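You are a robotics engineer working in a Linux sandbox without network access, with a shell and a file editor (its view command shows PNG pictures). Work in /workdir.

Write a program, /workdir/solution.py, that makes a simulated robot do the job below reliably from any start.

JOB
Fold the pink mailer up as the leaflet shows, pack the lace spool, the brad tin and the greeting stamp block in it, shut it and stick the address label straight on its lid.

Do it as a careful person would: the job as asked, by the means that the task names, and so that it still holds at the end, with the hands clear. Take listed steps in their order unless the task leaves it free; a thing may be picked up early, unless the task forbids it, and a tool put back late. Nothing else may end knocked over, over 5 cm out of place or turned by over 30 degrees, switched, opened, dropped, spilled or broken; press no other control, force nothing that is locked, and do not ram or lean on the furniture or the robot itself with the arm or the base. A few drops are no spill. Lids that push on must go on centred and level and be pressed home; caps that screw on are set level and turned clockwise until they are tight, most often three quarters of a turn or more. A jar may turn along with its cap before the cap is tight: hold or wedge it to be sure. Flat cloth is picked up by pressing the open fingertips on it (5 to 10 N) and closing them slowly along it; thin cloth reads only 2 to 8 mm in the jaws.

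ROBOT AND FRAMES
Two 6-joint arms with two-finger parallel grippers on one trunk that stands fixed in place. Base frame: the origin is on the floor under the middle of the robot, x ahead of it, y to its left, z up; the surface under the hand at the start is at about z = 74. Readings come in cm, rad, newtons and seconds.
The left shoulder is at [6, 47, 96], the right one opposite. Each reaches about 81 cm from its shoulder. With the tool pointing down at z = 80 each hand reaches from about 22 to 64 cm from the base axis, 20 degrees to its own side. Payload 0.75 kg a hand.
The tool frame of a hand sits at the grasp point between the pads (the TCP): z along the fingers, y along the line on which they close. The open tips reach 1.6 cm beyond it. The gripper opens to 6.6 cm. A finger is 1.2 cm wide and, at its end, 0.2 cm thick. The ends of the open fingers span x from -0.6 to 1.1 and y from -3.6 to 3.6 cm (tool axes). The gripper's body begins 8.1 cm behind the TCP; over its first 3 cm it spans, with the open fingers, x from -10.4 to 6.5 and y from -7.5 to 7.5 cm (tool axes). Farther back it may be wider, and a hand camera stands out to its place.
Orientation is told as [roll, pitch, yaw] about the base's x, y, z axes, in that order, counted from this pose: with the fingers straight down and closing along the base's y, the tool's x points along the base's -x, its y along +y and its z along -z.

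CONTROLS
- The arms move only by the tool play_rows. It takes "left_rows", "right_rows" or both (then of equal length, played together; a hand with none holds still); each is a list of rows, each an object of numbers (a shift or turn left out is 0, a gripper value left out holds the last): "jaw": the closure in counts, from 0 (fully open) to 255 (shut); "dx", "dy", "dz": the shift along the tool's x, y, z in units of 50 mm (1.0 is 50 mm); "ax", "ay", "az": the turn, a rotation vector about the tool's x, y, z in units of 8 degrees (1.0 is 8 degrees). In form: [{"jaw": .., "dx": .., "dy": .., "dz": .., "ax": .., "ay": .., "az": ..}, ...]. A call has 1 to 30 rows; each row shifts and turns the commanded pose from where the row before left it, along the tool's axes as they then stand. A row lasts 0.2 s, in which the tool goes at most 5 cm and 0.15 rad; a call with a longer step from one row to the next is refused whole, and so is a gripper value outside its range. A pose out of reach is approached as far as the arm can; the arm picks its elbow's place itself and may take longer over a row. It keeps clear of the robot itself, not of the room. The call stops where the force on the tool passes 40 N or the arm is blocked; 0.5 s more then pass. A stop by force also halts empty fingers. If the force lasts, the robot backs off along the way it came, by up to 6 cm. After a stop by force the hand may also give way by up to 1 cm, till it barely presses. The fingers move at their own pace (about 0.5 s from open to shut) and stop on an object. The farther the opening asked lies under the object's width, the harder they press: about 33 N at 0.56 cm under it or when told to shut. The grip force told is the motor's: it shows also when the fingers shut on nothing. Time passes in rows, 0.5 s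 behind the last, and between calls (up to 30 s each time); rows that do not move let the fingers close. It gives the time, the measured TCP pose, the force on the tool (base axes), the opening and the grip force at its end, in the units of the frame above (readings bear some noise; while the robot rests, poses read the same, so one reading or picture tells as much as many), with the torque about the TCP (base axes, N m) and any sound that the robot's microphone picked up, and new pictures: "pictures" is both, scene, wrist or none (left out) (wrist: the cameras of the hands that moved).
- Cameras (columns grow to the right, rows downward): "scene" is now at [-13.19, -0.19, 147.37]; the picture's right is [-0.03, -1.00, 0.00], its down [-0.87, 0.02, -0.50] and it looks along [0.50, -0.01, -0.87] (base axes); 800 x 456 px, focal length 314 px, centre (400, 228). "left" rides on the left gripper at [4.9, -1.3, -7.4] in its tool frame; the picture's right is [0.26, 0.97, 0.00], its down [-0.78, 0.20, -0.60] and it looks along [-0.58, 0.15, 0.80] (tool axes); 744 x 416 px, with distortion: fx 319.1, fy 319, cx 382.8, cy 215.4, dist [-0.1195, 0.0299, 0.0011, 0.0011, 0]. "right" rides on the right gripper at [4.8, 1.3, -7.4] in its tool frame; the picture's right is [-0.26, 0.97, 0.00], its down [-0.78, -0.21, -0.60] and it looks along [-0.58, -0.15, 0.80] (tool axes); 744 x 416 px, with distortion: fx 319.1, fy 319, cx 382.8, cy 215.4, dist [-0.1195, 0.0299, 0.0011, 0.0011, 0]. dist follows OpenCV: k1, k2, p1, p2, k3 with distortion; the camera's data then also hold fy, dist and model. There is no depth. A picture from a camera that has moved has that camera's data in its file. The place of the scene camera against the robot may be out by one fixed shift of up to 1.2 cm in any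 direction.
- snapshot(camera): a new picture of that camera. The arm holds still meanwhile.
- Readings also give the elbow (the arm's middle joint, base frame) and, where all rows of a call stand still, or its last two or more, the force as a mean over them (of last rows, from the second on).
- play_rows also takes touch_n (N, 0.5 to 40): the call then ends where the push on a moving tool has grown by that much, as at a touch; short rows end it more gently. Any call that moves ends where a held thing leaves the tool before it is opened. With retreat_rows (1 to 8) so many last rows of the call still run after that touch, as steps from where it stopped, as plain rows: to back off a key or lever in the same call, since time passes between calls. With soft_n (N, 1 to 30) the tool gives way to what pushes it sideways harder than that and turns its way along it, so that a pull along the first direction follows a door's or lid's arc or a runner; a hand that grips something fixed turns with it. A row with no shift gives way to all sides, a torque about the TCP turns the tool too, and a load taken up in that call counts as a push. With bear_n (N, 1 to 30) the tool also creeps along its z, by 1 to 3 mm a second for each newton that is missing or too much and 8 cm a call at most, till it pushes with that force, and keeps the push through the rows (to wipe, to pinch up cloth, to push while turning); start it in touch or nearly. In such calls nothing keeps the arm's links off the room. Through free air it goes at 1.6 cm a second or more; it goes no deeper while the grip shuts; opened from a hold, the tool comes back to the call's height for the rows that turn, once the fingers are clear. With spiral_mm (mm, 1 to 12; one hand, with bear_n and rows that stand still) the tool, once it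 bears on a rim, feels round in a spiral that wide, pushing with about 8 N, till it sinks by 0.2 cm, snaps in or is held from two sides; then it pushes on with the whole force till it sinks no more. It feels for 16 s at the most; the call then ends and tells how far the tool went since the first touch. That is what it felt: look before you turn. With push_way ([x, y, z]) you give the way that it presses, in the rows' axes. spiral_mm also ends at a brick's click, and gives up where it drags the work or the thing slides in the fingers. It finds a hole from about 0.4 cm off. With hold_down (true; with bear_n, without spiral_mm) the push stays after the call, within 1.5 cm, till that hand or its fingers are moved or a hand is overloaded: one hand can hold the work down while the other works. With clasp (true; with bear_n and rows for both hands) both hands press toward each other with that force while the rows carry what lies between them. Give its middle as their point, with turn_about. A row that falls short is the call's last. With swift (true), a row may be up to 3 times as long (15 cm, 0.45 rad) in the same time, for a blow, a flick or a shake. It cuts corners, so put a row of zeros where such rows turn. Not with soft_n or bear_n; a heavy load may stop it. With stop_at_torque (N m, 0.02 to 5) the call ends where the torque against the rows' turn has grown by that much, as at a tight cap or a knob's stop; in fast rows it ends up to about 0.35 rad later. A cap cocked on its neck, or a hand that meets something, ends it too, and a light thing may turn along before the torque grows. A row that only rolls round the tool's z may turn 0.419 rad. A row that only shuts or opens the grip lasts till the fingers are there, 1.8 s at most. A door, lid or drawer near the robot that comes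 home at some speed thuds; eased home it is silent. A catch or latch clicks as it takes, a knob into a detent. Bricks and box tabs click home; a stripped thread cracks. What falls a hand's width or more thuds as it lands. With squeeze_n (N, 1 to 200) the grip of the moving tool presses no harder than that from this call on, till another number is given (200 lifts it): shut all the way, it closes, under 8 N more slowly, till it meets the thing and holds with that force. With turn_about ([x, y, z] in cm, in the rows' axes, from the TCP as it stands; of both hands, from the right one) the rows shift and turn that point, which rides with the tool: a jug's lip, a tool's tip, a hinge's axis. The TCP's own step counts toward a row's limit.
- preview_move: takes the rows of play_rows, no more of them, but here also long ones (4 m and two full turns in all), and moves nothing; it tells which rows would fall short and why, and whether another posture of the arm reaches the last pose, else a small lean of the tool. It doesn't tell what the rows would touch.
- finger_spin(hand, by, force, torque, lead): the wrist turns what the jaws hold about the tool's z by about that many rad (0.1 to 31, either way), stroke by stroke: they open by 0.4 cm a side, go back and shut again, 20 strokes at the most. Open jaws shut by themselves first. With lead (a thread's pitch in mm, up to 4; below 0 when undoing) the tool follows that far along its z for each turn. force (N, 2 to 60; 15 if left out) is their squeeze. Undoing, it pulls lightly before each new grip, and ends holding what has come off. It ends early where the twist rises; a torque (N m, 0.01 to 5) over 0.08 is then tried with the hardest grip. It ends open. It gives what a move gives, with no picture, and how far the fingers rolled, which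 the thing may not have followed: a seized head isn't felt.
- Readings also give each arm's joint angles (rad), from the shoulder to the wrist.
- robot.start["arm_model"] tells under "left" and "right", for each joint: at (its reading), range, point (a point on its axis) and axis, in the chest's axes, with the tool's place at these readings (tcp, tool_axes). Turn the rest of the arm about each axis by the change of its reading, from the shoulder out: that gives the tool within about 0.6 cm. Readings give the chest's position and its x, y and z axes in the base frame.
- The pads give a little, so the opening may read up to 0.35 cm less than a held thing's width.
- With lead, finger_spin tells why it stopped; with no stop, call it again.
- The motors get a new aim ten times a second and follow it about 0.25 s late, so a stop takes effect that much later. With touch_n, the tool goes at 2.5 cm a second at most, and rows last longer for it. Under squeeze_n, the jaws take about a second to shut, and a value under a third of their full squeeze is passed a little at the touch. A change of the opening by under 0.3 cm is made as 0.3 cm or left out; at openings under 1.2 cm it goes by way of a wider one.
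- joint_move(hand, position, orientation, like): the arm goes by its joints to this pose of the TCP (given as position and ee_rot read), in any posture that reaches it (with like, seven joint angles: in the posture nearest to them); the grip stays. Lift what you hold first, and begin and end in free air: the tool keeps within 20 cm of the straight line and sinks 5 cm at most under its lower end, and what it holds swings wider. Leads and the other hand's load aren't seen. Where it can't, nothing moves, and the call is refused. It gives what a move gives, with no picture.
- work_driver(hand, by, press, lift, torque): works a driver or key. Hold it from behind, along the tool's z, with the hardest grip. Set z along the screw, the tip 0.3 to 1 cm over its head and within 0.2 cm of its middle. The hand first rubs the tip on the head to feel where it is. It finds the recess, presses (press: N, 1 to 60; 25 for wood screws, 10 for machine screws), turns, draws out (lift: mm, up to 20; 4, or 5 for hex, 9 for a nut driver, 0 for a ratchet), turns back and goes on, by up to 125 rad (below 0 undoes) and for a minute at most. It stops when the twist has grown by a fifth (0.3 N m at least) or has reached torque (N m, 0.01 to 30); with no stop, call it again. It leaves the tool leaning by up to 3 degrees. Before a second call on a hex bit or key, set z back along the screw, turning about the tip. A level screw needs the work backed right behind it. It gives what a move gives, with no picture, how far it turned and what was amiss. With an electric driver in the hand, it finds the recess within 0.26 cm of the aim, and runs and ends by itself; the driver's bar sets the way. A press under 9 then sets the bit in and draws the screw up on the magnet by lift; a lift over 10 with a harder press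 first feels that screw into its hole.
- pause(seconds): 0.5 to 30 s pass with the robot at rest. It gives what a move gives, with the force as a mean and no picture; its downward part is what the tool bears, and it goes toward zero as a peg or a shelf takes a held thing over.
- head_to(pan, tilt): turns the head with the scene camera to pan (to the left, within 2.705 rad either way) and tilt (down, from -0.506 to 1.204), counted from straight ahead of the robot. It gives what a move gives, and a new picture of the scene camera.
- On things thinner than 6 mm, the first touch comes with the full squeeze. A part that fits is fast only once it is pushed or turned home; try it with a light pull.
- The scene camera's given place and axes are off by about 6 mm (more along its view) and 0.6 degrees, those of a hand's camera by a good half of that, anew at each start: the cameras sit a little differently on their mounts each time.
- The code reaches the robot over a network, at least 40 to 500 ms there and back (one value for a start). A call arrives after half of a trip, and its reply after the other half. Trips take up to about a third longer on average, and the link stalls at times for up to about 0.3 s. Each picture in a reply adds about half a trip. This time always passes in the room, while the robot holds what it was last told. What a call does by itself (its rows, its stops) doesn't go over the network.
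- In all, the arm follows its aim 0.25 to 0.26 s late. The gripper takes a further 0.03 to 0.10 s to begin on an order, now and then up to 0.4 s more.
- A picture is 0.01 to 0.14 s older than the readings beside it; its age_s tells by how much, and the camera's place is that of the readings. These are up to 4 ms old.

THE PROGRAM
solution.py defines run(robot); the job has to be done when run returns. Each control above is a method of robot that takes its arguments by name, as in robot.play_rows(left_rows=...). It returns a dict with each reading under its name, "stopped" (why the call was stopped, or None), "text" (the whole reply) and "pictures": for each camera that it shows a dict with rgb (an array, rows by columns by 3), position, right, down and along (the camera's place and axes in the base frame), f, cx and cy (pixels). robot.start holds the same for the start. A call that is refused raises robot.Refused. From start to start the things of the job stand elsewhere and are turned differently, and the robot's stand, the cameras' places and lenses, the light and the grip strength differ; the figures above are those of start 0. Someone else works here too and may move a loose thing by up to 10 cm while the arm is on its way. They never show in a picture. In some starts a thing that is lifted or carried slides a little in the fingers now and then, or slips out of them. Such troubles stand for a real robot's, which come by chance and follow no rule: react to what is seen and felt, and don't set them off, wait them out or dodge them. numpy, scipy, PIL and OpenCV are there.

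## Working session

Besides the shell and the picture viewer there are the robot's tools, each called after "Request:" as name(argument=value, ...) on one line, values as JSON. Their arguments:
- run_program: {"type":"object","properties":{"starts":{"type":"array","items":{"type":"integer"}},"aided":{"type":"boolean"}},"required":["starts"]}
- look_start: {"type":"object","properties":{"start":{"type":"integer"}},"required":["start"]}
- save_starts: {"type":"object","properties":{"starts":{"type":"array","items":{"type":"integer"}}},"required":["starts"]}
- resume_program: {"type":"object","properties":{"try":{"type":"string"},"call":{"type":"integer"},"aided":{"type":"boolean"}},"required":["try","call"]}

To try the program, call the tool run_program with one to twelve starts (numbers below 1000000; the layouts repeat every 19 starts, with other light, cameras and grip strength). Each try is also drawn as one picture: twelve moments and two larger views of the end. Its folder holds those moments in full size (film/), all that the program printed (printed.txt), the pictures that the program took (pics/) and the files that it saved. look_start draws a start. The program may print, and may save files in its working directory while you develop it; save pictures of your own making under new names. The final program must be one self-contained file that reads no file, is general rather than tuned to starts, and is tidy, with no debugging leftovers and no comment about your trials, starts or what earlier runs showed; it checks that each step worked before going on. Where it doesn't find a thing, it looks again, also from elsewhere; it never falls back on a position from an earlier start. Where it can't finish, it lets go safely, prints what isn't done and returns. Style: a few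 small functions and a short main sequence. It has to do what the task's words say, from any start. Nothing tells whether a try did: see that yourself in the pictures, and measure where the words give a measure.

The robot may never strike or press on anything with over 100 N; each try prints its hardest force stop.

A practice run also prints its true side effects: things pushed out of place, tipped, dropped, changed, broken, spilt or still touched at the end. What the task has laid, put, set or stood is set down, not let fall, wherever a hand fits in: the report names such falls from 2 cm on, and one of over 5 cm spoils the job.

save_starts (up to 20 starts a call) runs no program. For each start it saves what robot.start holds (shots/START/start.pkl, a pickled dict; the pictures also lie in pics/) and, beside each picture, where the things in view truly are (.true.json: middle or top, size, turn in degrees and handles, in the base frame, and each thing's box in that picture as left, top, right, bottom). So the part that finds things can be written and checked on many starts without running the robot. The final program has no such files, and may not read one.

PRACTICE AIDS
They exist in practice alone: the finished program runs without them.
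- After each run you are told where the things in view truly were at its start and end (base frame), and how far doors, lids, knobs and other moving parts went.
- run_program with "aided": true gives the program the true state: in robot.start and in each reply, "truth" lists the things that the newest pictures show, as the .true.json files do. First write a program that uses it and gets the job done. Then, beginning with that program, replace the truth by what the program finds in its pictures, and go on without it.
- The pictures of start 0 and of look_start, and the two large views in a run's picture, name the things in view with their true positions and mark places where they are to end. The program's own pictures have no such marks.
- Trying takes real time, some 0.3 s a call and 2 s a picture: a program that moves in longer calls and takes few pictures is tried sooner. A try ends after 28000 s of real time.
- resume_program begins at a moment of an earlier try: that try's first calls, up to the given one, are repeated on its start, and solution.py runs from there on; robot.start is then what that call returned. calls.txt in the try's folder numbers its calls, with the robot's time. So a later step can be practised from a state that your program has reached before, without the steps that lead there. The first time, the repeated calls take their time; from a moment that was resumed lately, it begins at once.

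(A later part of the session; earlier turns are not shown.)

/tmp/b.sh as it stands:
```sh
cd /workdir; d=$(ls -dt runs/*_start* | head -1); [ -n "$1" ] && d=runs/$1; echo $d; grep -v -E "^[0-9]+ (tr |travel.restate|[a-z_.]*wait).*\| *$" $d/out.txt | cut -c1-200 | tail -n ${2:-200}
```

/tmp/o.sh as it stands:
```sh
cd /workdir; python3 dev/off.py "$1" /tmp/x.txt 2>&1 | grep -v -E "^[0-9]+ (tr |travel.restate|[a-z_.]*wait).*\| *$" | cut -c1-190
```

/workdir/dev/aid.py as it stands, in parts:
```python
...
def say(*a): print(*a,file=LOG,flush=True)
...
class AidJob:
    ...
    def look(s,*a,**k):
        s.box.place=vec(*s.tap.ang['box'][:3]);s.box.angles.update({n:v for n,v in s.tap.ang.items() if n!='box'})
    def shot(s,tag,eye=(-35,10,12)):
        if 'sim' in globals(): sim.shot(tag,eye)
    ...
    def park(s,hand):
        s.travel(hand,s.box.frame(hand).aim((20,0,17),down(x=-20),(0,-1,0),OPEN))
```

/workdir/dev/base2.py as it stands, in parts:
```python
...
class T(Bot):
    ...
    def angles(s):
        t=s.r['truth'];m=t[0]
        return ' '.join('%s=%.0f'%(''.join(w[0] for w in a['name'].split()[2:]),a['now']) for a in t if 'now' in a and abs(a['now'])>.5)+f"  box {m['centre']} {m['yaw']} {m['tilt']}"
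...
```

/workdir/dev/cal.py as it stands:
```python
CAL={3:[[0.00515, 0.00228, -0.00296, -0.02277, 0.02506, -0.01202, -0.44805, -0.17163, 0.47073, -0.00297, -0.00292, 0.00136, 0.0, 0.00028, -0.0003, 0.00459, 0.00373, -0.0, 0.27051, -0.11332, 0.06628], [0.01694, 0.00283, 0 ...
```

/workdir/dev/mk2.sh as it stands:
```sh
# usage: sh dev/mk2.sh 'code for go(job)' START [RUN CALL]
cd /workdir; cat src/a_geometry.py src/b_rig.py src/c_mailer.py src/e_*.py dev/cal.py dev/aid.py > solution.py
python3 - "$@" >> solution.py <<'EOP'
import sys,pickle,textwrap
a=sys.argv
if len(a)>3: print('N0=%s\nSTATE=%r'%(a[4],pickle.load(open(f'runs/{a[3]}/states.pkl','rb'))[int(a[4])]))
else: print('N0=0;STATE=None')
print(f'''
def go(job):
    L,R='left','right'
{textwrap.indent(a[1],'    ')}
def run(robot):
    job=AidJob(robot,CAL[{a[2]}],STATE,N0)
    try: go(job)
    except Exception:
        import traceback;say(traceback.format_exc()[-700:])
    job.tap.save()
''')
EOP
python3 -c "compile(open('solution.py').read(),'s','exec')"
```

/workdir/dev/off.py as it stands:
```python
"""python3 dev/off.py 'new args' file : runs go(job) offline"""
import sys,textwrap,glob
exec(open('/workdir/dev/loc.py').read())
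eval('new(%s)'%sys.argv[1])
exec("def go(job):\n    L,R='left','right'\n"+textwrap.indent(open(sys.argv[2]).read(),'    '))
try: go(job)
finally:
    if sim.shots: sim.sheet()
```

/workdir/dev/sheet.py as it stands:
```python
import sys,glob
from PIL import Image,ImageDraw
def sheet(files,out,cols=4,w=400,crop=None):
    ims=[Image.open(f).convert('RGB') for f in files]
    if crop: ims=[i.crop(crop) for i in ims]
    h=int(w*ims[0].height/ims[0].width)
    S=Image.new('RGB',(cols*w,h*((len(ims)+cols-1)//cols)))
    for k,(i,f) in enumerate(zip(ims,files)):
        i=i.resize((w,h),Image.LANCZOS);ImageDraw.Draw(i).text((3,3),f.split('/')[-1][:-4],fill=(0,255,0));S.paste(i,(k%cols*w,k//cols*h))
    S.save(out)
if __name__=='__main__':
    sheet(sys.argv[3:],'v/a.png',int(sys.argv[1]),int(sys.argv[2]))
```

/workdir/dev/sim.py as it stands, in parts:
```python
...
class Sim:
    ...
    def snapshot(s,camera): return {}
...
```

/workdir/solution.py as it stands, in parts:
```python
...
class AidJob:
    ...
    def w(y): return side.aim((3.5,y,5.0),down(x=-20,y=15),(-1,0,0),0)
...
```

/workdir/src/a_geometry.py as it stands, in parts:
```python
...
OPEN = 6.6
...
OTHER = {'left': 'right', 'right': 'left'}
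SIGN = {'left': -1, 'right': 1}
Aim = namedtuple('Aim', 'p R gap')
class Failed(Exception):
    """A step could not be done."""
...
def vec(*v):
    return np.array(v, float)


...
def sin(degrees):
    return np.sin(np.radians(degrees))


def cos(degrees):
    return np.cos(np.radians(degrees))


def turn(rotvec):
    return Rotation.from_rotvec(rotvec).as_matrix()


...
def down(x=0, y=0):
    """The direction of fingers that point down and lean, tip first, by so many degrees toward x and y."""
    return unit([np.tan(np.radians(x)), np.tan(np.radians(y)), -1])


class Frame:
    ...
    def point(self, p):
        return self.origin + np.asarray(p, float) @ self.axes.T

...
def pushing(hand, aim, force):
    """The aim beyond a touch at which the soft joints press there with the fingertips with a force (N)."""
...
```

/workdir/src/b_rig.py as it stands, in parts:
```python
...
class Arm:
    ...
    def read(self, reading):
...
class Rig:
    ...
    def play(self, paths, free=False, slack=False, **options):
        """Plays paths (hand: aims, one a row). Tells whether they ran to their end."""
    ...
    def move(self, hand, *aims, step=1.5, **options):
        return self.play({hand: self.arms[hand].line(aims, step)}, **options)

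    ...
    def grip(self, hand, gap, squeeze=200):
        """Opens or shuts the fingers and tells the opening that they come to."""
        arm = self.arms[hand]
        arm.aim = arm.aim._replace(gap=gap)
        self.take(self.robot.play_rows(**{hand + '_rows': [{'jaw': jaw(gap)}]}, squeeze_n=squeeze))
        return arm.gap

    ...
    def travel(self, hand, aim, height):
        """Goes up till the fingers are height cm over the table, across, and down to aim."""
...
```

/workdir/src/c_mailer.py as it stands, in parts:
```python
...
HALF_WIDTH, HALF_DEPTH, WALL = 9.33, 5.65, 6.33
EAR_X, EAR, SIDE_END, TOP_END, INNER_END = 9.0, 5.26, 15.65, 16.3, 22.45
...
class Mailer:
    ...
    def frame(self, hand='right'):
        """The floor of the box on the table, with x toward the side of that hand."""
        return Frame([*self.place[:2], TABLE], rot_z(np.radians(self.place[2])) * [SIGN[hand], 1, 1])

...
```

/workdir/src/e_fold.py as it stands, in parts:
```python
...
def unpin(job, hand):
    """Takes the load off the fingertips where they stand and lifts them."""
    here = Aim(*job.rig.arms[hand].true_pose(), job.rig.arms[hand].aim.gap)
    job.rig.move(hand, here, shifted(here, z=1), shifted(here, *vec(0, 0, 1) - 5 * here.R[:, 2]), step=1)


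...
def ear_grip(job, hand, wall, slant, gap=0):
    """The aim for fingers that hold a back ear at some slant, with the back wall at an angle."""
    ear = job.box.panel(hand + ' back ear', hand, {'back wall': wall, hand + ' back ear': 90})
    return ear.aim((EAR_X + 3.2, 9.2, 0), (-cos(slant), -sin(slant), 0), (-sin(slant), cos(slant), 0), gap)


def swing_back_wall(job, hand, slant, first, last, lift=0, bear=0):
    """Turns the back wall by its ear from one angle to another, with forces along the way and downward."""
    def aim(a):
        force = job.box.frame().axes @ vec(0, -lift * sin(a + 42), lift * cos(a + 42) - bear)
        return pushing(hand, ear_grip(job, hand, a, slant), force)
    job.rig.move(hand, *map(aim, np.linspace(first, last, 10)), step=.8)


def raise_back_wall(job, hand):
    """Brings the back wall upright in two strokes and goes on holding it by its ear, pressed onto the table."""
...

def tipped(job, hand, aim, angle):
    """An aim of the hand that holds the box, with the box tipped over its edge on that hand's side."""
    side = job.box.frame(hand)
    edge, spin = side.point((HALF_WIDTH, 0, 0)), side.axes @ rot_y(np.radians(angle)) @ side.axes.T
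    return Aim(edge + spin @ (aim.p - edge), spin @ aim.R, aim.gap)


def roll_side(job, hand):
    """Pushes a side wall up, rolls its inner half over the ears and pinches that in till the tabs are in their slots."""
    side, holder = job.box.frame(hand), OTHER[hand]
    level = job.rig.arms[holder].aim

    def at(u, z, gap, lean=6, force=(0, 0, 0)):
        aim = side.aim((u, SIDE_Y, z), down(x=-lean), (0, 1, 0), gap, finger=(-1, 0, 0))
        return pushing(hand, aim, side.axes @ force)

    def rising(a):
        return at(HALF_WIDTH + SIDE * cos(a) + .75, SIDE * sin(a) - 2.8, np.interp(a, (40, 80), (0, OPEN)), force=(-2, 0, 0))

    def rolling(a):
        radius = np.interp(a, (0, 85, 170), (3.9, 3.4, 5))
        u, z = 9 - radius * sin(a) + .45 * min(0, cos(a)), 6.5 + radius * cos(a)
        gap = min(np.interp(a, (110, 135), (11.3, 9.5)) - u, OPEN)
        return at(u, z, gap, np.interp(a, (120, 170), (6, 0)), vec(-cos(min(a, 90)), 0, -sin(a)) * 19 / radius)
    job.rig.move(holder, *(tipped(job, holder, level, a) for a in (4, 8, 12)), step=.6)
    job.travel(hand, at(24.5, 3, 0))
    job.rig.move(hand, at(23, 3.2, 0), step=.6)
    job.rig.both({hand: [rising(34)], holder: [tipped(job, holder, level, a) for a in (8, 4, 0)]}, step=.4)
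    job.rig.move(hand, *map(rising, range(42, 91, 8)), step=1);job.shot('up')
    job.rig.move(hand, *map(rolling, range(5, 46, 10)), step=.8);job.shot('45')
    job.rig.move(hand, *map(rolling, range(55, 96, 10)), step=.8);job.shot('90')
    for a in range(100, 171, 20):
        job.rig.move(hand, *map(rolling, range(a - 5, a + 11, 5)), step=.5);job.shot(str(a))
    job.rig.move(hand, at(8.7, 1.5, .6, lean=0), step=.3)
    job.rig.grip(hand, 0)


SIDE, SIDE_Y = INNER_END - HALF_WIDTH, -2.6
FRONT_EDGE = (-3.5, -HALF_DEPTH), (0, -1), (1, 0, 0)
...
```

```bash
sh /tmp/b.sh | cut -c1-120
```

```text
runs/050_start0
39 tr r [8.4 -9.4 3.5] e[0.1 -0.1 -0.3] F[-1 1 2] w0.0 | fw=92 lfe=-39 rfe=-39 box[37.2 -5.2 -87 0] 
    tr 92.1 -39.4
40 _run_code.go r [11.3 -7.5 4] e[-0.2 -0.1 0.2] F[1 -2 -2] w0.0 | rfe=-10 
    -40 92.1 -9.8
41 _run_code.go r [11.9 -5.3 3.8] e[-0.2 -0.3 -0.2] F[2 -5 1] w0.0 | rfe=30 
    0 92.2 30.0
42 _run_code.go r [10.8 -3.2 3.8] e[-0.1 -0.3 -0.2] F[2 -4 2] w0.0 | rfe=66 
    40 92.2 66.2
43 _run_code.go r [9.2 -2.3 3.8] e[0.1 -0.1 -0.2] F[4 -5 1] w0.0 | rfe=96 
    70 92.2 95.6
44 _run_code.go r [7.9 -2.1 3.8] e[0.4 0.2 -0.1] F[5 -4 1] w0.0 | rfe=120 
    90 92.2 120.2
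45 _run_code.go r [6.9 -2.3 3.9] e[0.3 0.3 -0.1] F[4 -3 3] w0.0 | rfe=138 
    105 92.2 138.2
46 _run_code.go r [5.9 -2.9 3.8] e[0.2 0.2 0] F[4 -1 3] w0.0 | fw=89 rfe=151 
    120 88.8 151.2
    w 88.1 149.9
48 _run_code.go r [7.6 -1.9 4] e[0 0.1 0.2] F[-3 4 -3] w0.0 | fw=83 rfe=117 
    100 83.4 116.9
49 _run_code.go r [8.5 -1.8 4] e[0 0.2 0.2] F[-2 5 -2] w0.0 | rfe=103 
    85 83.1 102.8
50 _run_code.go r [9.4 -2.1 3.9] e[-0.1 0.1 0.1] F[-3 3 -3] w0.0 | rfe=90 
    70 83.1 89.7
51 _run_code.go r [10.5 -2.7 3.9] e[0 0.1 0.1] F[-3 4 -2] w0.0 | rfe=86 
    50 83.1 85.9
52 _run_code.go r [10.5 -2.7 8.2] e[-0.1 0.1 0.2] F[1 -1 -3] w0.0 |  
    up 83.1 85.9
    behind 83.1 85.9
54 _run_code.go r [3.5 -6.2 5] e[0 0 0] F[4 -3 1] w0.0 | fw=91 
    -6.2 91.0 85.9
55 _run_code.go r [3.4 -6.1 4.9] e[-0.1 -0.5 -0.1] F[7 -7 6] w0.0 |  
    -5.6 92.2 85.9
56 _run_code.go r [3.4 -6 4.9] e[-0.1 -1 -0.1] F[12 -14 12] w0.0 |  
    -5.0 92.5 85.9
57 _run_code.go r [3.5 -7.9 5.2] e[0 0.1 0.2] F[-4 3 -1] w0.0 |  
    -8 92.4 85.9
    w 92.4 85.9
```

```bash
cd /workdir && python3 - <<'E'
s=open('src/e_fold.py').read()
a=s.index("def roll_side");b=s.index("SIDE, SIDE_Y =")
new='''def square_front_wall(job, hand):
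    """Pushes the front wall in till its ears rest on the floor."""
    side = job.box.frame(hand)
    behind, against = (side.aim((3.5, y, 5), down(x=-20, y=15), (-1, 0, 0), 0) for y in (-8.5, -6.15))
    job.travel(hand, behind)
    job.rig.move(hand, pushing(hand, against, side.axes @ vec(0, 3, 0)), behind, step=.5)


def raise_side(job, hand):
    """Gets a finger behind the edge of a side, which the other hand lifts by tipping the box, and pushes it upright."""
    side, holder = job.box.frame(hand), OTHER[hand]
    level = job.rig.arms[holder].aim

    def at(angle, tip, out=0., z=0.):
        turned = np.clip((angle - 45) / 40, 0, 1)
        edge = vec(2 * HALF_WIDTH * cos(tip) - HALF_WIDTH + SIDE * cos(angle), SIDE_Y,
                   2 * HALF_WIDTH * sin(tip) + SIDE * sin(angle))
        return side.aim(edge + (out + .6 * turned, 0, z - 2.5), down(x=16 * turned - 22),
                        (cos(90 * turned), sin(90 * turned), 0), np.interp(angle, (65, 90), (0, OPEN)), finger=(-1, 0, 0))
    job.rig.move(holder, *(tipped(job, holder, level, tip) for tip in (6, 12, 17)), step=.6)
    job.travel(hand, at(15, 15, 1.3, -2));job.shot('at')
    job.rig.move(hand, at(25, 15, .1), at(35, 15), at(45, 15), step=.6);job.shot('45')
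    tips = np.linspace(14, 0, 10)
    job.rig.play({hand: [at(65 - 4 / 3 * tip, tip) for tip in tips],
                  holder: [tipped(job, holder, level, 1.13 * tip) for tip in tips]});job.shot('65')
    job.rig.move(hand, *(at(angle, 0) for angle in range(70, 91, 5)), step=1);job.shot('up')


def roll_side(job, hand):
    """Rolls the inner half of an upright side over the ears and pinches it in till the tabs are in their slots."""
    side = job.box.frame(hand)

    def at(u, z, gap, lean=6, force=(0, 0, 0)):
        aim = side.aim((u, SIDE_Y, z), down(x=-lean), (0, 1, 0), gap, finger=(-1, 0, 0))
        return pushing(hand, aim, side.axes @ force)

    def rolling(a):
        radius = np.interp(a, (0, 85, 170), (3.9, 3.4, 5))
        u, z = 9 - radius * sin(a) + .45 * min(0, cos(a)), 6.5 + radius * cos(a)
        gap = min(np.interp(a, (110, 135), (11.3, 9.5)) - u, OPEN)
        return at(u, z, gap, np.interp(a, (120, 170), (6, 0)), vec(-cos(min(a, 90)), 0, -sin(a)) * 19 / radius)
    job.rig.move(hand, *map(rolling, range(5, 46, 10)), step=.8);job.shot('45')
    job.rig.move(hand, *map(rolling, range(55, 96, 10)), step=.8);job.shot('90')
    for a in range(100, 171, 20):
        job.rig.move(hand, *map(rolling, range(a - 5, a + 11, 5)), step=.5);job.shot(str(a))
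    job.rig.move(hand, at(8.7, 1.5, .6, lean=0), step=.3)
    job.rig.grip(hand, 0)


'''
s=s[:a]+new+s[b:];s=s.replace("SIDE, SIDE_Y = INNER_END - HALF_WIDTH, -2.6","SIDE, SIDE_Y = INNER_END + .25 - HALF_WIDTH, -2.6");open('src/e_fold.py','w').write(s)
E
cat > /tmp/x.txt <<'E'
job.travel(R,ear_grip(job,R,90,52,2.5));job.rig.grip(R,0);swing_back_wall(job,R,52,88,89,bear=15);job.look()
raise_side(job,L);roll_side(job,L)
E
sh /tmp/o.sh "err=.1,place=(37,-5,-88),angles={'front wall':90,'back wall':88,'left front ear':86,'right front ear':86,'left back ear':90,'right back ear':90}"
```

```text
1 tr r [22.9 -5 26.4] e[0.1 0 0] F[0 0 0] w6.6 | fw=90 bw=88 lfe=86 lbe=90 rfe=86 rbe=90 box[37 -5 -88 0] 
5 go.grip r [8.8 2.4 3.7] e[-0.2 0 0] F[0 0 0] w0.2 | bw=90 box[37.1 -4.7 -87.7 0.3] 
6 go.swing_back_wall r [9 2.3 3.6] e[-0.8 0.6 1.4] F[-2 2 13] w0.2 |  
7 go.raise_side r [9.9 2.3 3.5] e[-0.7 0.6 1.6] F[3 -4 17] w0.2 | row=14 box[37.1 -5 -88 13.8] 
11 go.raise_side l [18.7 -2.5 11.8] e[0.6 0.1 0] F[4 -1 2] w-0.3 | low=19 lwt=11 liw=10 
12 go.raise_side l [15.6 -2.3 9.5] e[0.3 0.3 -0.1] F[2 0 2] w-0.3 r [9.3 2.3 3.5] e[-0.7 0.5 1.3] F[-2 3 11] w0.2 | lfe=88 low=58 lwt=7 liw=6 row=2 box[37 -4.9 -87.5 0] 
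13 go.raise_side l [13.5 -2.3 10.3] e[0.3 0.3 -0.2] F[1 0 1] w6.6 | low=82 box[36.9 -5 -86.9 0.8] 
14 go.roll_side l [8.8 -2.6 8.7] e[0.3 0.6 0.2] F[3 1 3] w4.8 | lfe=90 low=90 lwt=41 liw=10 
15 go.roll_side l [8.4 -2.5 5.6] e[-0.2 0.2 0.4] F[0 0 4] w5.9 | low=89 lwt=95 
16 go.roll_side l [8.3 -2.4 5] e[-0.3 0.3 0.7] F[0 0 4] w6.1 | lwt=103 
17 go.roll_side l [7.5 -2.4 4] e[-0.3 0.3 0.8] F[-1 1 5] w4.4 | lwt=110 liw=17 
18 go.roll_side l [7.6 -2.5 2.8] e[-0.4 0.2 0.6] F[-2 0 4] w3.2 | liw=36 
19 go.roll_side l [8 -2.5 2.5] e[-0.6 0.1 1] F[-2 1 8] w2.2 | lwt=105 liw=54 
20 go.roll_side l [8.1 -2.5 2.6] e[-0.9 0 1] F[-2 0 8] w2.1 | lwt=100 liw=62 
21 roll_side.grip l [8.1 -2.5 2.6] e[-0.8 0 1.1] F[3 -3 10] w2.0 | lwt=96 liw=67 
```

View /workdir/v/a.png

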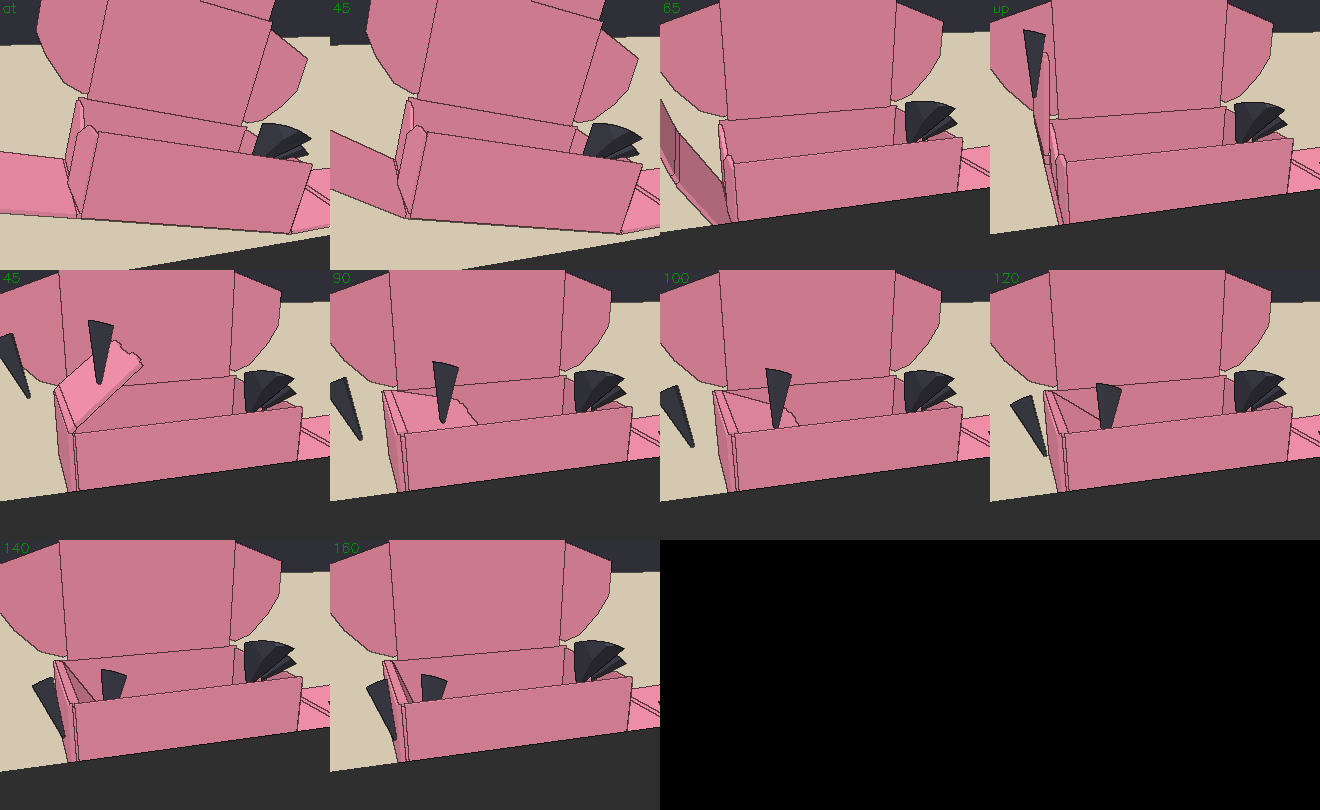

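```bash
cd /workdir && cat > /tmp/x.txt <<'E'
square_front_wall(job,L);job.look()
job.park(L);unpin(job,R);job.park(R);raise_back_wall(job,R);job.look()
raise_side(job,L);roll_side(job,L);job.look()
job.tap.snapshot(camera='left')
job.rig.grip(L,3)
E
sh dev/mk2.sh "$(cat /tmp/x.txt)" 0 049_start0 79
```

```text
(no output)
```

Request:
resume_program(try="049_start0", call=79, aided=true)

```text
start 0: the program ran to its end; ended at 350 s after 35 calls; force stops 1, the hardest at 41 N; side effects: swap box right back ear is still touched; swap box left inner is still touched; picture: runs/051_start0/film.png
truly, at the start (base frame, cm): pink mailer middle [31.5, -7.0, 74.1], turned -54.0 degrees; lace spool middle [28.0, 34.5, 75.3], turned 88.0 degrees; pink mailer inside top [31.9, -6.8, 74.3], turned -54.0 degrees; brad tin middle [27.6, 25.1, 75.3], turned -92.0 degrees; greeting stamp block middle [32.8, 29.6, 75.3], turned -92.0 degrees; address label middle [39.6, 29.4, 82.0], turned -92.0 degrees; pink mailer back wall middle [38.6, -1.8, 74.1], turned to -0.0 degrees (shut 90.0, open 0.0); pink mailer left back ear middle [31.7, 7.4, 74.1], turned to 0.0 degrees (shut 90.0, open 0.0); pink mailer lid middle [45.6, 3.3, 74.1], turned to -0.0 degrees (shut 90.0, open 0.0); pink mailer left outer wall middle [24.1, 3.0, 74.1], turned to -0.0 degrees (shut 90.0, open 0.0); pink mailer right back ear middle [45.3, -11.1, 74.1], turned to 0.0 degrees (shut 90.0, open 0.0); pink mailer front wall middle [24.5, -12.2, 74.1], turned to 0.0 degrees (shut 90.0, open 0.0); pink mailer left lid wing middle [39.4, 11.8, 74.1], turned to 0.0 degrees (shut 90.0, open 0.0); pink mailer right outer wall middle [39.0, -17.1, 74.1], turned to -0.0 degrees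 (shut 90.0, open 0.0); pink mailer left wall top middle [22.1, 5.8, 74.1], turned to 0.0 degrees (shut 90.0, open 0.0); pink mailer right lid wing middle [51.9, -5.1, 74.1], turned to 0.0 degrees (shut 90.0, open 0.0)
truly, at the end (base frame, cm): pink mailer middle [39.5, -11.7, 74.2], turned -75.0 degrees; lace spool middle [28.0, 34.5, 75.3], turned 88.0 degrees; pink mailer inside top [39.9, -11.6, 74.3], turned -75.0 degrees; brad tin middle [27.6, 25.1, 75.3], turned -92.0 degrees; greeting stamp block middle [32.8, 29.6, 75.3], turned -92.0 degrees; address label middle [39.6, 29.4, 82.0], turned -92.0 degrees; pink mailer right back ear middle [44.7, -18.7, 77.1], turned to 111.4 degrees (shut 90.0, open 0.0); pink mailer left wall top middle [36.4, 0.2, 80.1], turned to 19.0 degrees (shut 90.0, open 0.0); pink mailer left outer wall middle [36.8, -1.3, 77.0], turned to 63.1 degrees (shut 90.0, open 0.0); pink mailer left inner wall middle [36.7, -0.9, 83.3], turned to 29.9 degrees (shut 90.0, open 0.0); pink mailer right outer wall middle [42.7, -23.8, 74.5], turned to 4.9 degrees (shut 90.0, open 0.0); pink mailer left front ear middle [34.2, -3.7, 77.1], turned to 88.0 degrees (shut 90.0, open 0.0); pink mailer left back ear middle [40.2, -2.2, 77.1], turned to 90.6 degrees (shut 90.0, open 0.0); pink mailer back wall middle [44.9, -10.3, 77.3], turned to 91.5 degrees (shut 90.0, open 0.0); pink mailer right lid wing middle [47.4, -20.5, 86.0], turned to 0.1 degrees (shut 90.0, open 0.0); pink mailer right wall top middle [43.6, -27.1, 74.8], turned to 0.0 degrees (shut 90.0, open 0.0)
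truly, parts that move: pink mailer back wall turns from 90 (shut) to 0 (open) degrees: -0 at the start, -0 to 92.4 on the way, 91.5 at the end; pink mailer left back ear turns from 90 (shut) to 0 (open) degrees: 0 at the start, 0 to 156.4 on the way, 90.6 at the end; pink mailer lid turns from 90 (shut) to 0 (open) degrees: -0 at the start, -0 to -0 on the way, 0 at the end; pink mailer left outer wall turns from 90 (shut) to 0 (open) degrees: -0 at the start, -0 to 70.5 on the way, 63.1 at the end; pink mailer right back ear turns from 90 (shut) to 0 (open) degrees: 0 at the start, 0 to 155.4 on the way, 111.4 at the end; pink mailer front wall turns from 90 (shut) to 0 (open) degrees: 0 at the start, 0 to 92.4 on the way, 91.8 at the end; pink mailer left lid wing turns from 90 (shut) to 0 (open) degrees: 0 at the start, 0 to 1.1 on the way, 0.3 at the end; pink mailer right outer wall turns from 90 (shut) to 0 (open) degrees: -0 at the start, -0 to 17.7 on the way, 4.9 at the end
```

```bash
sh /tmp/b.sh | cut -c1-200
```

```text
runs/051_start0
80 tr l [3.6 -8.7 5] e[0.1 -0.2 0] F[0 0 2] w0.0 | lbe=91 rbe=90 fw=84 lfe=87 rfe=86 box[37.3 -5.1 -87 0] 
81 go.square_front_wall l [3.5 -8.5 5] e[0 0 0] F[-6 3 -2] w0.0 | fw=92 
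83 go.unpin r [3.8 8.1 6] e[-0.1 0 0.1] F[-4 7 -2] w0.0 |  
86 raise_back_wall.pin l [2 1.1 0.5] e[-1.6 1.1 3.2] F[-3 3 21] w0.0 |  
89 raise_back_wall.grip r [9 9.3 3.3] e[0 0.1 -0.1] F[-2 4 6] w0.2 |  
90 raise_back_wall.swing_back_wall r [9 4.4 4.9] e[0.4 0.7 0.5] F[2 1 10] w0.2 | bw=63 
92 raise_back_wall.swing_back_wall r [9 7.2 4.8] e[0 0.1 0.1] F[5 -6 3] w0.2 | bw=29 
93 raise_back_wall.grip r [9 7.3 4.7] e[0 0.1 0] F[1 0 1] w2.5 |  
94 go.raise_back_wall r [9.1 7.3 4.7] e[0.1 0.1 0.1] F[5 -7 1] w2.5 |  
95 raise_back_wall.grip r [9.1 7.3 4.8] e[0.1 0.1 0.1] F[6 -8 2] w0.2 |  
96 raise_back_wall.swing_back_wall r [9 5.1 5.1] e[-0.2 0.2 0.7] F[-3 5 4] w0.2 | bw=55 
97 raise_back_wall.unpin l [4.1 1.1 6] e[0 -0.1 0] F[-5 4 -1] w0.0 |  
99 raise_back_wall.swing_back_wall r [8.9 2.2 3.6] e[-0.9 0.4 1.5] F[2 -5 22] w0.2 | bw=92 
100 go.raise_side r [9.8 2.5 3.6] e[-0.6 0.7 1.6] F[0 -2 10] w0.2 | rbe=88 row=16 box[37.8 -5 -89 15] 
102 go.raise_side l [18.2 -2.5 11.9] e[0 0.1 0.1] F[0 1 -3] w0.0 | low=22 row=18 lwt=10 liw=9 box[37.9 -5.1 -89 18] 
103 go.raise_side l [15.8 -2.2 9.5] e[0.5 0.4 -0.1] F[10 -3 3] w0.0 r [8.9 2.5 3.6] e[-0.9 0.8 1.4] F[2 -1 16] w0.2 | low=59 row=6 liw=11 box[37.9 -4.6 -89 0] 
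104 go.raise_side l [15.2 -1.2 10.4] e[2 1.5 -0.2] F[24 -8 7] w6.3 | low=54 rbe=97 lwt=14 liw=16 box[38.8 -7.3 -85 3] 
105 go.roll_side l [10.3 -2.2 8.9] e[1.8 1 0.4] F[-4 1 -1] w4.8 | low=38 rbe=108 lwt=24 liw=40 rfe=99 box[39.5 -10.9 -78 0] stopped in row 10 (left hand): the force on the tool passed its limit at 41 
106 go.roll_side l [8.1 -2.2 7] e[-0.5 0.6 1.8] F[2 -1 6] w5.9 | low=59 rbe=112 liw=35 rfe=86 box[39.6 -11.8 -75 0] 
107 go.roll_side l [8.1 -2 6.1] e[-0.4 0.7 1.8] F[8 -3 8] w6.1 | low=67 lwt=16 liw=25 
108 go.roll_side l [7.3 -1.9 5.1] e[-0.5 0.8 1.9] F[7 -3 5] w4.4 | low=70 liw=23 lfe=88 
109 go.roll_side l [7.5 -2 3.8] e[-0.4 0.6 1.7] F[6 -3 3] w3.2 | liw=25 
110 go.roll_side l [7.9 -2.1 3.3] e[-0.6 0.5 1.8] F[7 -5 5] w1.8 | low=62 lwt=19 liw=31 
111 go.roll_side l [8.4 -2.1 3] e[-0.5 0.5 1.5] F[-6 4 -2] w0.6 | low=56 liw=34 
112 roll_side.grip l [8.5 -2.1 3] e[-0.4 0.4 1.5] F[-2 0 -2] w0.0 |  
114 go.grip l [15.7 -0.7 3.3] e[-0.7 0.5 1.8] F[-3 1 0] w3.0 | low=63 liw=30 
```

```bash
cd /workdir && ls runs/051_start0/film; tail -20 runs/051_start0/calls.txt | cut -c1-100; python3 -c "
import pickle,numpy as np
L=pickle.load(open('runs/051_start0/log.pkl','rb'))
for e in L:
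  if 100<=e['n']<=106:
    r=e['r'];print(e['n'],r['time'],r['left_joint angles'],r['left_ft_force'],r['left_moment'],'R',r['right_ft_force'],r['right_position'],' '.join(''.join(w[0] for w in t['name'][12:].split())+'=%.1f'%t['now'] for t in sorted(r.get('truth',[]),key=lambda t:t['name']) if 'now' in t))
"; python3 dev/sheet.py 2 660 $(ls runs/051_start0/film/* | tail -6)
```

```text
00_118s.png
01_139s.png
02_147s.png
03_168s.png
04_187s.png
05_197s.png
06_222s.png
07_236s.png
08_264s.png
09_298s.png
10_318s.png
11_350s.png
95 303.1 s play_rows
96 305.9 s play_rows
97 308.6 s play_rows
98 312.8 s play_rows
99 317.7 s play_rows
100 320.1 s play_rows
101 324.4 s play_rows
102 328.4 s play_rows
103 331.2 s play_rows
104 335.0 s play_rows
105 337.9 s play_rows
106 340.6 s play_rows
107 342.1 s play_rows
108 343.7 s play_rows
109 345.2 s play_rows
110 346.8 s play_rows
111 347.9 s play_rows
112 348.9 s play_rows
113 349.1 s snapshot
114 350.4 s play_rows
100 320.1 [0.679, 0.195, 0.0, 1.819, 0.349, 0.92, 0.548] [2.9, -1.9, -1.1] [0.01, 0.1, 0.0] R [-2.5, 0.3, 10.3] [39.1, -14.35, 78.7] bw=92.0 fw=91.8 liw=-0.0 l=0.0 rbe=87.8 rfe=85.8 riw=-0.0 rlw=0.1 row=15.5 rwt=-0.0
101 324.4 [0.665, 0.372, 0.0, 2.128, 0.668, 0.476, -1.417] [0.2, 0.2, 1.5] [0.04, 0.12, -0.11] R [-0.6, -0.6, 9.1] [39.1, -14.4, 78.68] bw=92.0 fw=91.8 liw=-0.0 lwt=-0.0 rbe=87.0 rfe=85.8 riw=-0.0 rlw=0.1 row=16.0 rwt=-0.0
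102 328.4 [0.754, 0.26, 0.0, 1.934, 0.435, 0.705, -1.054] [0.7, -0.1, -3.3] [-0.11, -0.06, 0.08] R [-0.9, -0.7, 8.2] [39.13, -14.48, 78.67] bw=92.0 liw=8.6 low=21.5 lwt=9.5 rbe=87.4 rfe=85.8 riw=-0.0 rlw=0.1 row=17.7 rwt=-0.0
103 331.2 [0.84, 0.401, 0.0, 1.765, 0.23, 0.805, -1.607] [-3.7, 9.7, 3.0] [-0.24, -0.01, 0.06] R [-1.0, -2.5, 16.0] [39.12, -13.17, 78.78] lfe=88.2 liw=10.7 llw=0.1 low=58.7 lwt=10.8 rbe=87.1 rfe=85.6 rlw=0.1 row=5.5 rwt=-0.0
104 335.0 [0.871, 0.483, 0.0, 1.571, 0.086, 1.037, -2.246] [-9.2, 23.5, 7.2] [-0.76, -0.05, -0.22] R [1.0, -10.2, 21.4] [40.75, -15.18, 78.77] bw=92.4 liw=16.4 llw=0.4 low=54.3 lwt=14.3 rbe=96.7 rfe=85.6 rlw=0.1 row=5.3 rwt=-0.0
105 337.9 [0.946, 0.614, 0.0, 1.391, 0.086, 1.086, -2.173] [1.2, -3.8, -0.6] [-0.12, -0.12, 0.0] R [-3.3, -3.8, 5.1] [42.4, -17.49, 78.71] bw=92.0 liw=39.8 llw=1.1 low=38.1 lwt=24.2 rbe=108.3 rfe=99.2 rlw=0.1 row=5.2 rwt=-0.0
106 340.6 [0.965, 0.667, 0.0, 1.37, 0.094, 0.997, -2.168] [-0.9, 2.2, 6.2] [-0.02, 0.08, 0.0] R [0.8, -1.2, 1.0] [42.9, -17.91, 78.86] bw=91.7 lfe=87.8 liw=35.3 llw=0.3 low=59.0 lwt=23.8 rbe=111.6 rfe=85.9 rlw=0.1 row=5.0
```

View /workdir/v/a.png

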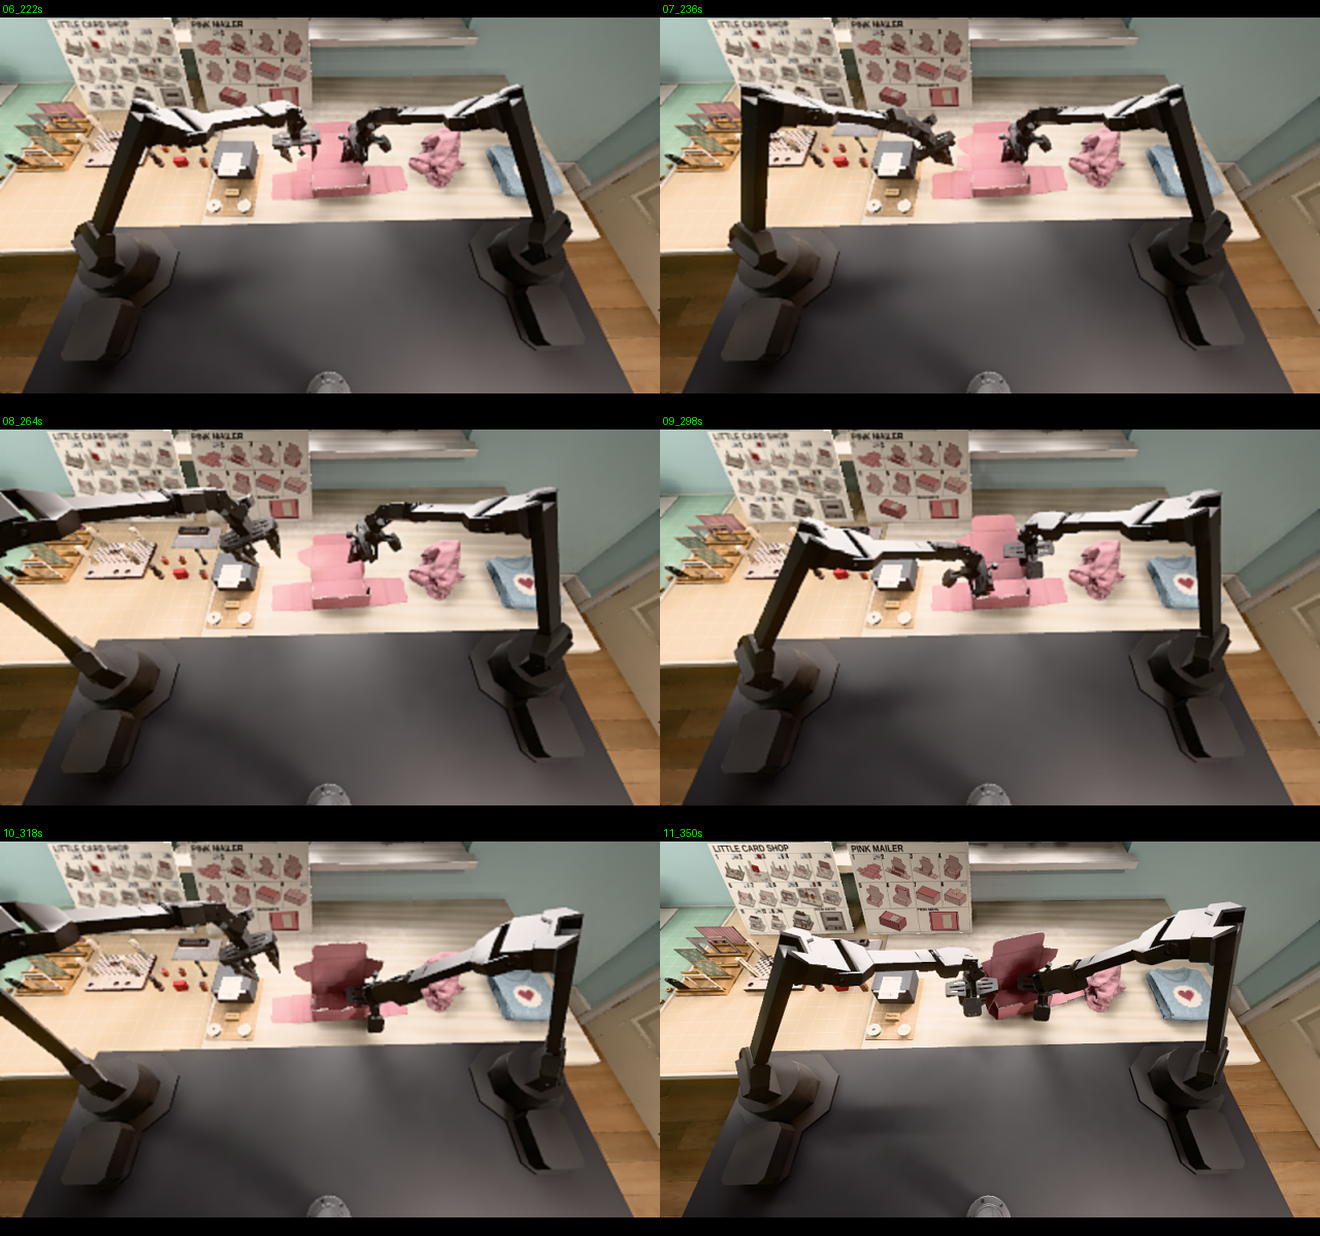

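```bash
cd /workdir && python3 - <<'E'
s=open('src/e_fold.py').read()
old=s[s.index("def tipped"):s.index("def square_front_wall")]
new='''def turned(aim, point, axis, degrees):
    spin = turn(axis * np.radians(degrees))
    return Aim(point + spin @ (aim.p - point), spin @ aim.R, aim.gap)


def trim_back_wall(job, hand):
    """Holds the back wall just short of upright, where the sides clear both the lid and the ears."""
    for _ in range(5):
        job.look()
        miss, floor = 88.5 - job.box.angles['back wall'], job.box.frame()
        if abs(miss) < 1:
            return
        job.rig.move(hand, turned(job.rig.arms[hand].aim, floor.point((0, HALF_DEPTH, 0)), floor.axes[:, 0], miss), step=.3)
    raise Failed('the back wall does not stay upright')


def tipped(job, hand, aim, angle):
    """An aim of the hand that holds the box, with the box tipped over its edge on that hand's side."""
    side = job.box.frame(hand)
    return turned(aim, side.point((HALF_WIDTH, 0, 0)), SIGN[hand] * side.axes[:, 1], angle)


'''
s=s.replace(old,new).replace("        turned = np.clip((angle - 45) / 40, 0, 1)","        twist = np.clip((angle - 45) / 40, 0, 1)").replace(".6 * turned",".6 * twist").replace("16 * turned","16 * twist").replace("90 * turned","90 * twist")
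s=s.replace("for tip in (6, 12, 17))","for tip in (5, 10, 16))").replace("1.13 * tip","1.07 * tip")
open('src/e_fold.py','w').write(s)
E
cat > /tmp/x.txt <<'E'
trim_back_wall(job,R);say(job.box.angles['back wall'])
raise_side(job,L);roll_side(job,L);job.look()
job.tap.snapshot(camera='left')
job.rig.grip(L,3)
E
sh dev/mk2.sh "$(cat /tmp/x.txt)" 0 051_start0 99
```

```text
(no output)
```

Request:
resume_program(try="051_start0", call=99, aided=true)

```text
start 0: the program ran to its end; ended at 353 s after 16 calls; force stops 1, the hardest at 40 N; side effects: swap box right back ear is still touched; swap box left roll is still touched; swap box left inner is still touched; picture: runs/052_start0/film.png
truly, at the start (base frame, cm): pink mailer middle [31.5, -7.0, 74.1], turned -54.0 degrees; lace spool middle [28.0, 34.5, 75.3], turned 88.0 degrees; pink mailer inside top [31.9, -6.8, 74.3], turned -54.0 degrees; brad tin middle [27.6, 25.1, 75.3], turned -92.0 degrees; greeting stamp block middle [32.8, 29.6, 75.3], turned -92.0 degrees; address label middle [39.6, 29.4, 82.0], turned -92.0 degrees; pink mailer back wall middle [38.6, -1.8, 74.1], turned to -0.0 degrees (shut 90.0, open 0.0); pink mailer left back ear middle [31.7, 7.4, 74.1], turned to 0.0 degrees (shut 90.0, open 0.0); pink mailer lid middle [45.6, 3.3, 74.1], turned to -0.0 degrees (shut 90.0, open 0.0); pink mailer left outer wall middle [24.1, 3.0, 74.1], turned to -0.0 degrees (shut 90.0, open 0.0); pink mailer right back ear middle [45.3, -11.1, 74.1], turned to 0.0 degrees (shut 90.0, open 0.0); pink mailer front wall middle [24.5, -12.2, 74.1], turned to 0.0 degrees (shut 90.0, open 0.0); pink mailer left lid wing middle [39.4, 11.8, 74.1], turned to 0.0 degrees (shut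 90.0, open 0.0); pink mailer right outer wall middle [39.0, -17.1, 74.1], turned to -0.0 degrees (shut 90.0, open 0.0); pink mailer left wall top middle [22.1, 5.8, 74.1], turned to 0.0 degrees (shut 90.0, open 0.0); pink mailer right lid wing middle [51.9, -5.1, 74.1], turned to 0.0 degrees (shut 90.0, open 0.0)
truly, at the end (base frame, cm): pink mailer middle [39.3, -12.9, 74.2], turned -71.0 degrees; lace spool middle [28.0, 34.5, 75.3], turned 88.0 degrees; pink mailer inside top [39.7, -12.8, 74.3], turned -71.0 degrees; brad tin middle [27.6, 25.1, 75.3], turned -92.0 degrees; greeting stamp block middle [32.8, 29.6, 75.3], turned -92.0 degrees; address label middle [39.6, 29.4, 82.0], turned -92.0 degrees; pink mailer right back ear middle [45.0, -19.2, 77.1], turned to 117.4 degrees (shut 90.0, open 0.0); pink mailer left wall top middle [34.4, 1.2, 77.3], turned to 76.3 degrees (shut 90.0, open 0.0); pink mailer left inner wall middle [34.9, -0.2, 80.4], turned to 14.3 degrees (shut 90.0, open 0.0); pink mailer right front ear middle [39.4, -22.6, 77.1], turned to 85.5 degrees (shut 90.0, open 0.0); pink mailer left outer wall middle [35.3, -1.4, 75.5], turned to 26.2 degrees (shut 90.0, open 0.0); pink mailer right outer wall middle [43.4, -24.7, 74.2], turned to 1.2 degrees (shut 90.0, open 0.0); pink mailer back wall middle [44.6, -11.1, 77.3], turned to 91.1 degrees (shut 90.0, open 0.0); pink mailer left back ear middle [39.2, -3.4, 77.1], turned to 90.6 degrees (shut 90.0, open 0.0); pink mailer left front ear middle [33.4, -5.3, 77.1], turned to 86.7 degrees (shut 90.0, open 0.0); pink mailer right lid wing middle [47.9, -21.0, 86.0], turned to 0.1 degrees (shut 90.0, open 0.0)
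truly, parts that move: pink mailer back wall turns from 90 (shut) to 0 (open) degrees: -0 at the start, -0 to 92.4 on the way, 91.1 at the end; pink mailer left back ear turns from 90 (shut) to 0 (open) degrees: 0 at the start, 0 to 90.8 on the way, 90.6 at the end; pink mailer lid turns from 90 (shut) to 0 (open) degrees: -0 at the start, -0 to -0 on the way, 0 at the end; pink mailer left outer wall turns from 90 (shut) to 0 (open) degrees: -0 at the start, -0 to 58 on the way, 26.2 at the end; pink mailer right back ear turns from 90 (shut) to 0 (open) degrees: 0 at the start, 0 to 117.4 on the way, 117.4 at the end; pink mailer front wall turns from 90 (shut) to 0 (open) degrees: 0 at the start, 0 to 92.4 on the way, 91.3 at the end; pink mailer left lid wing turns from 90 (shut) to 0 (open) degrees: 0 at the start, 0 to 1.4 on the way, 1.4 at the end; pink mailer right outer wall turns from 90 (shut) to 0 (open) degrees: -0 at the start, -0 to 16.1 on the way, 1.2 at the end
```

```bash
sh /tmp/b.sh | cut -c1-200
```

```text
runs/052_start0
100 go.trim_back_wall r [9.1 2.4 3.8] e[-0.7 0.5 1.4] F[2 -1 7] w0.2 | bw=89 lbe=91 rbe=90 fw=92 lfe=87 rfe=86 box[37.2 -5 -87 0] 
88.9
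101 go.raise_side r [9.9 2.5 3.8] e[-0.5 0.6 1.6] F[1 -2 12] w0.2 | rbe=88 row=14 box[37.5 -5.1 -88 14] 
102 tr l [23.1 -2.6 3.7] e[0.2 0 -0.1] F[-1 1 1] w0.0 |  box[37.6 -5.1 -88 15] 
103 go.raise_side l [18.2 -2.4 12] e[0 0.2 0.2] F[0 1 -4] w0.0 | low=22 row=16 lwt=10 liw=10 
104 go.raise_side l [15.5 -2.3 9.7] e[0.2 0.3 0.1] F[8 -4 4] w0.0 r [9 2.5 3.6] e[-0.8 0.6 1.1] F[3 -3 16] w0.2 | bw=92 low=58 row=3 liw=11 box[37.6 -4.8 -87 0] 
105 go.raise_side l [14.9 -1.7 10.2] e[1.6 0.9 -0.3] F[21 -8 6] w6.3 | rbe=100 lwt=14 liw=15 box[38.5 -7.7 -82 2] 
106 go.roll_side l [10.2 -2.3 8.9] e[1.7 0.9 0.4] F[-5 3 -1] w4.9 | low=38 rbe=110 lwt=34 liw=29 box[39.1 -11 -76 0] stopped in row 10 (left hand): the force on the tool passed its limit at 40 N (t
107 go.roll_side l [8.2 -2.4 6.9] e[-0.4 0.3 1.7] F[5 -3 5] w5.9 | low=48 rbe=116 row=1 lwt=38 box[39.2 -12.6 -71 0] 
108 go.roll_side l [7.9 -2.3 6.1] e[-0.5 0.4 1.8] F[3 -1 6] w5.9 | low=44 lwt=57 liw=31 
109 go.roll_side l [7.2 -2.3 5] e[-0.6 0.4 1.8] F[6 -3 3] w4.3 | low=34 lwt=87 liw=29 
110 go.roll_side l [7.3 -2.4 3.9] e[-0.7 0.3 1.7] F[6 -4 3] w3.1 | low=21 lwt=101 liw=25 
111 go.roll_side l [7.9 -2.4 3.1] e[-0.7 0.2 1.6] F[7 -4 3] w1.8 | low=9 lwt=94 liw=23 
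112 go.roll_side l [8.4 -2.2 3.1] e[-0.6 0.4 1.6] F[-6 3 -2] w0.5 | low=21 lwt=74 liw=18 box[39 -12.2 -72 0] 
113 roll_side.grip l [8.4 -2.2 3] e[-0.6 0.4 1.5] F[-6 3 -2] w0.0 | low=24 lwt=70 
115 go.grip l [16.2 0.8 3] e[-0.4 0.4 1.5] F[4 0 2] w3.0 | low=26 lwt=76 liw=14 box[39.3 -12.9 -71 0] 
```

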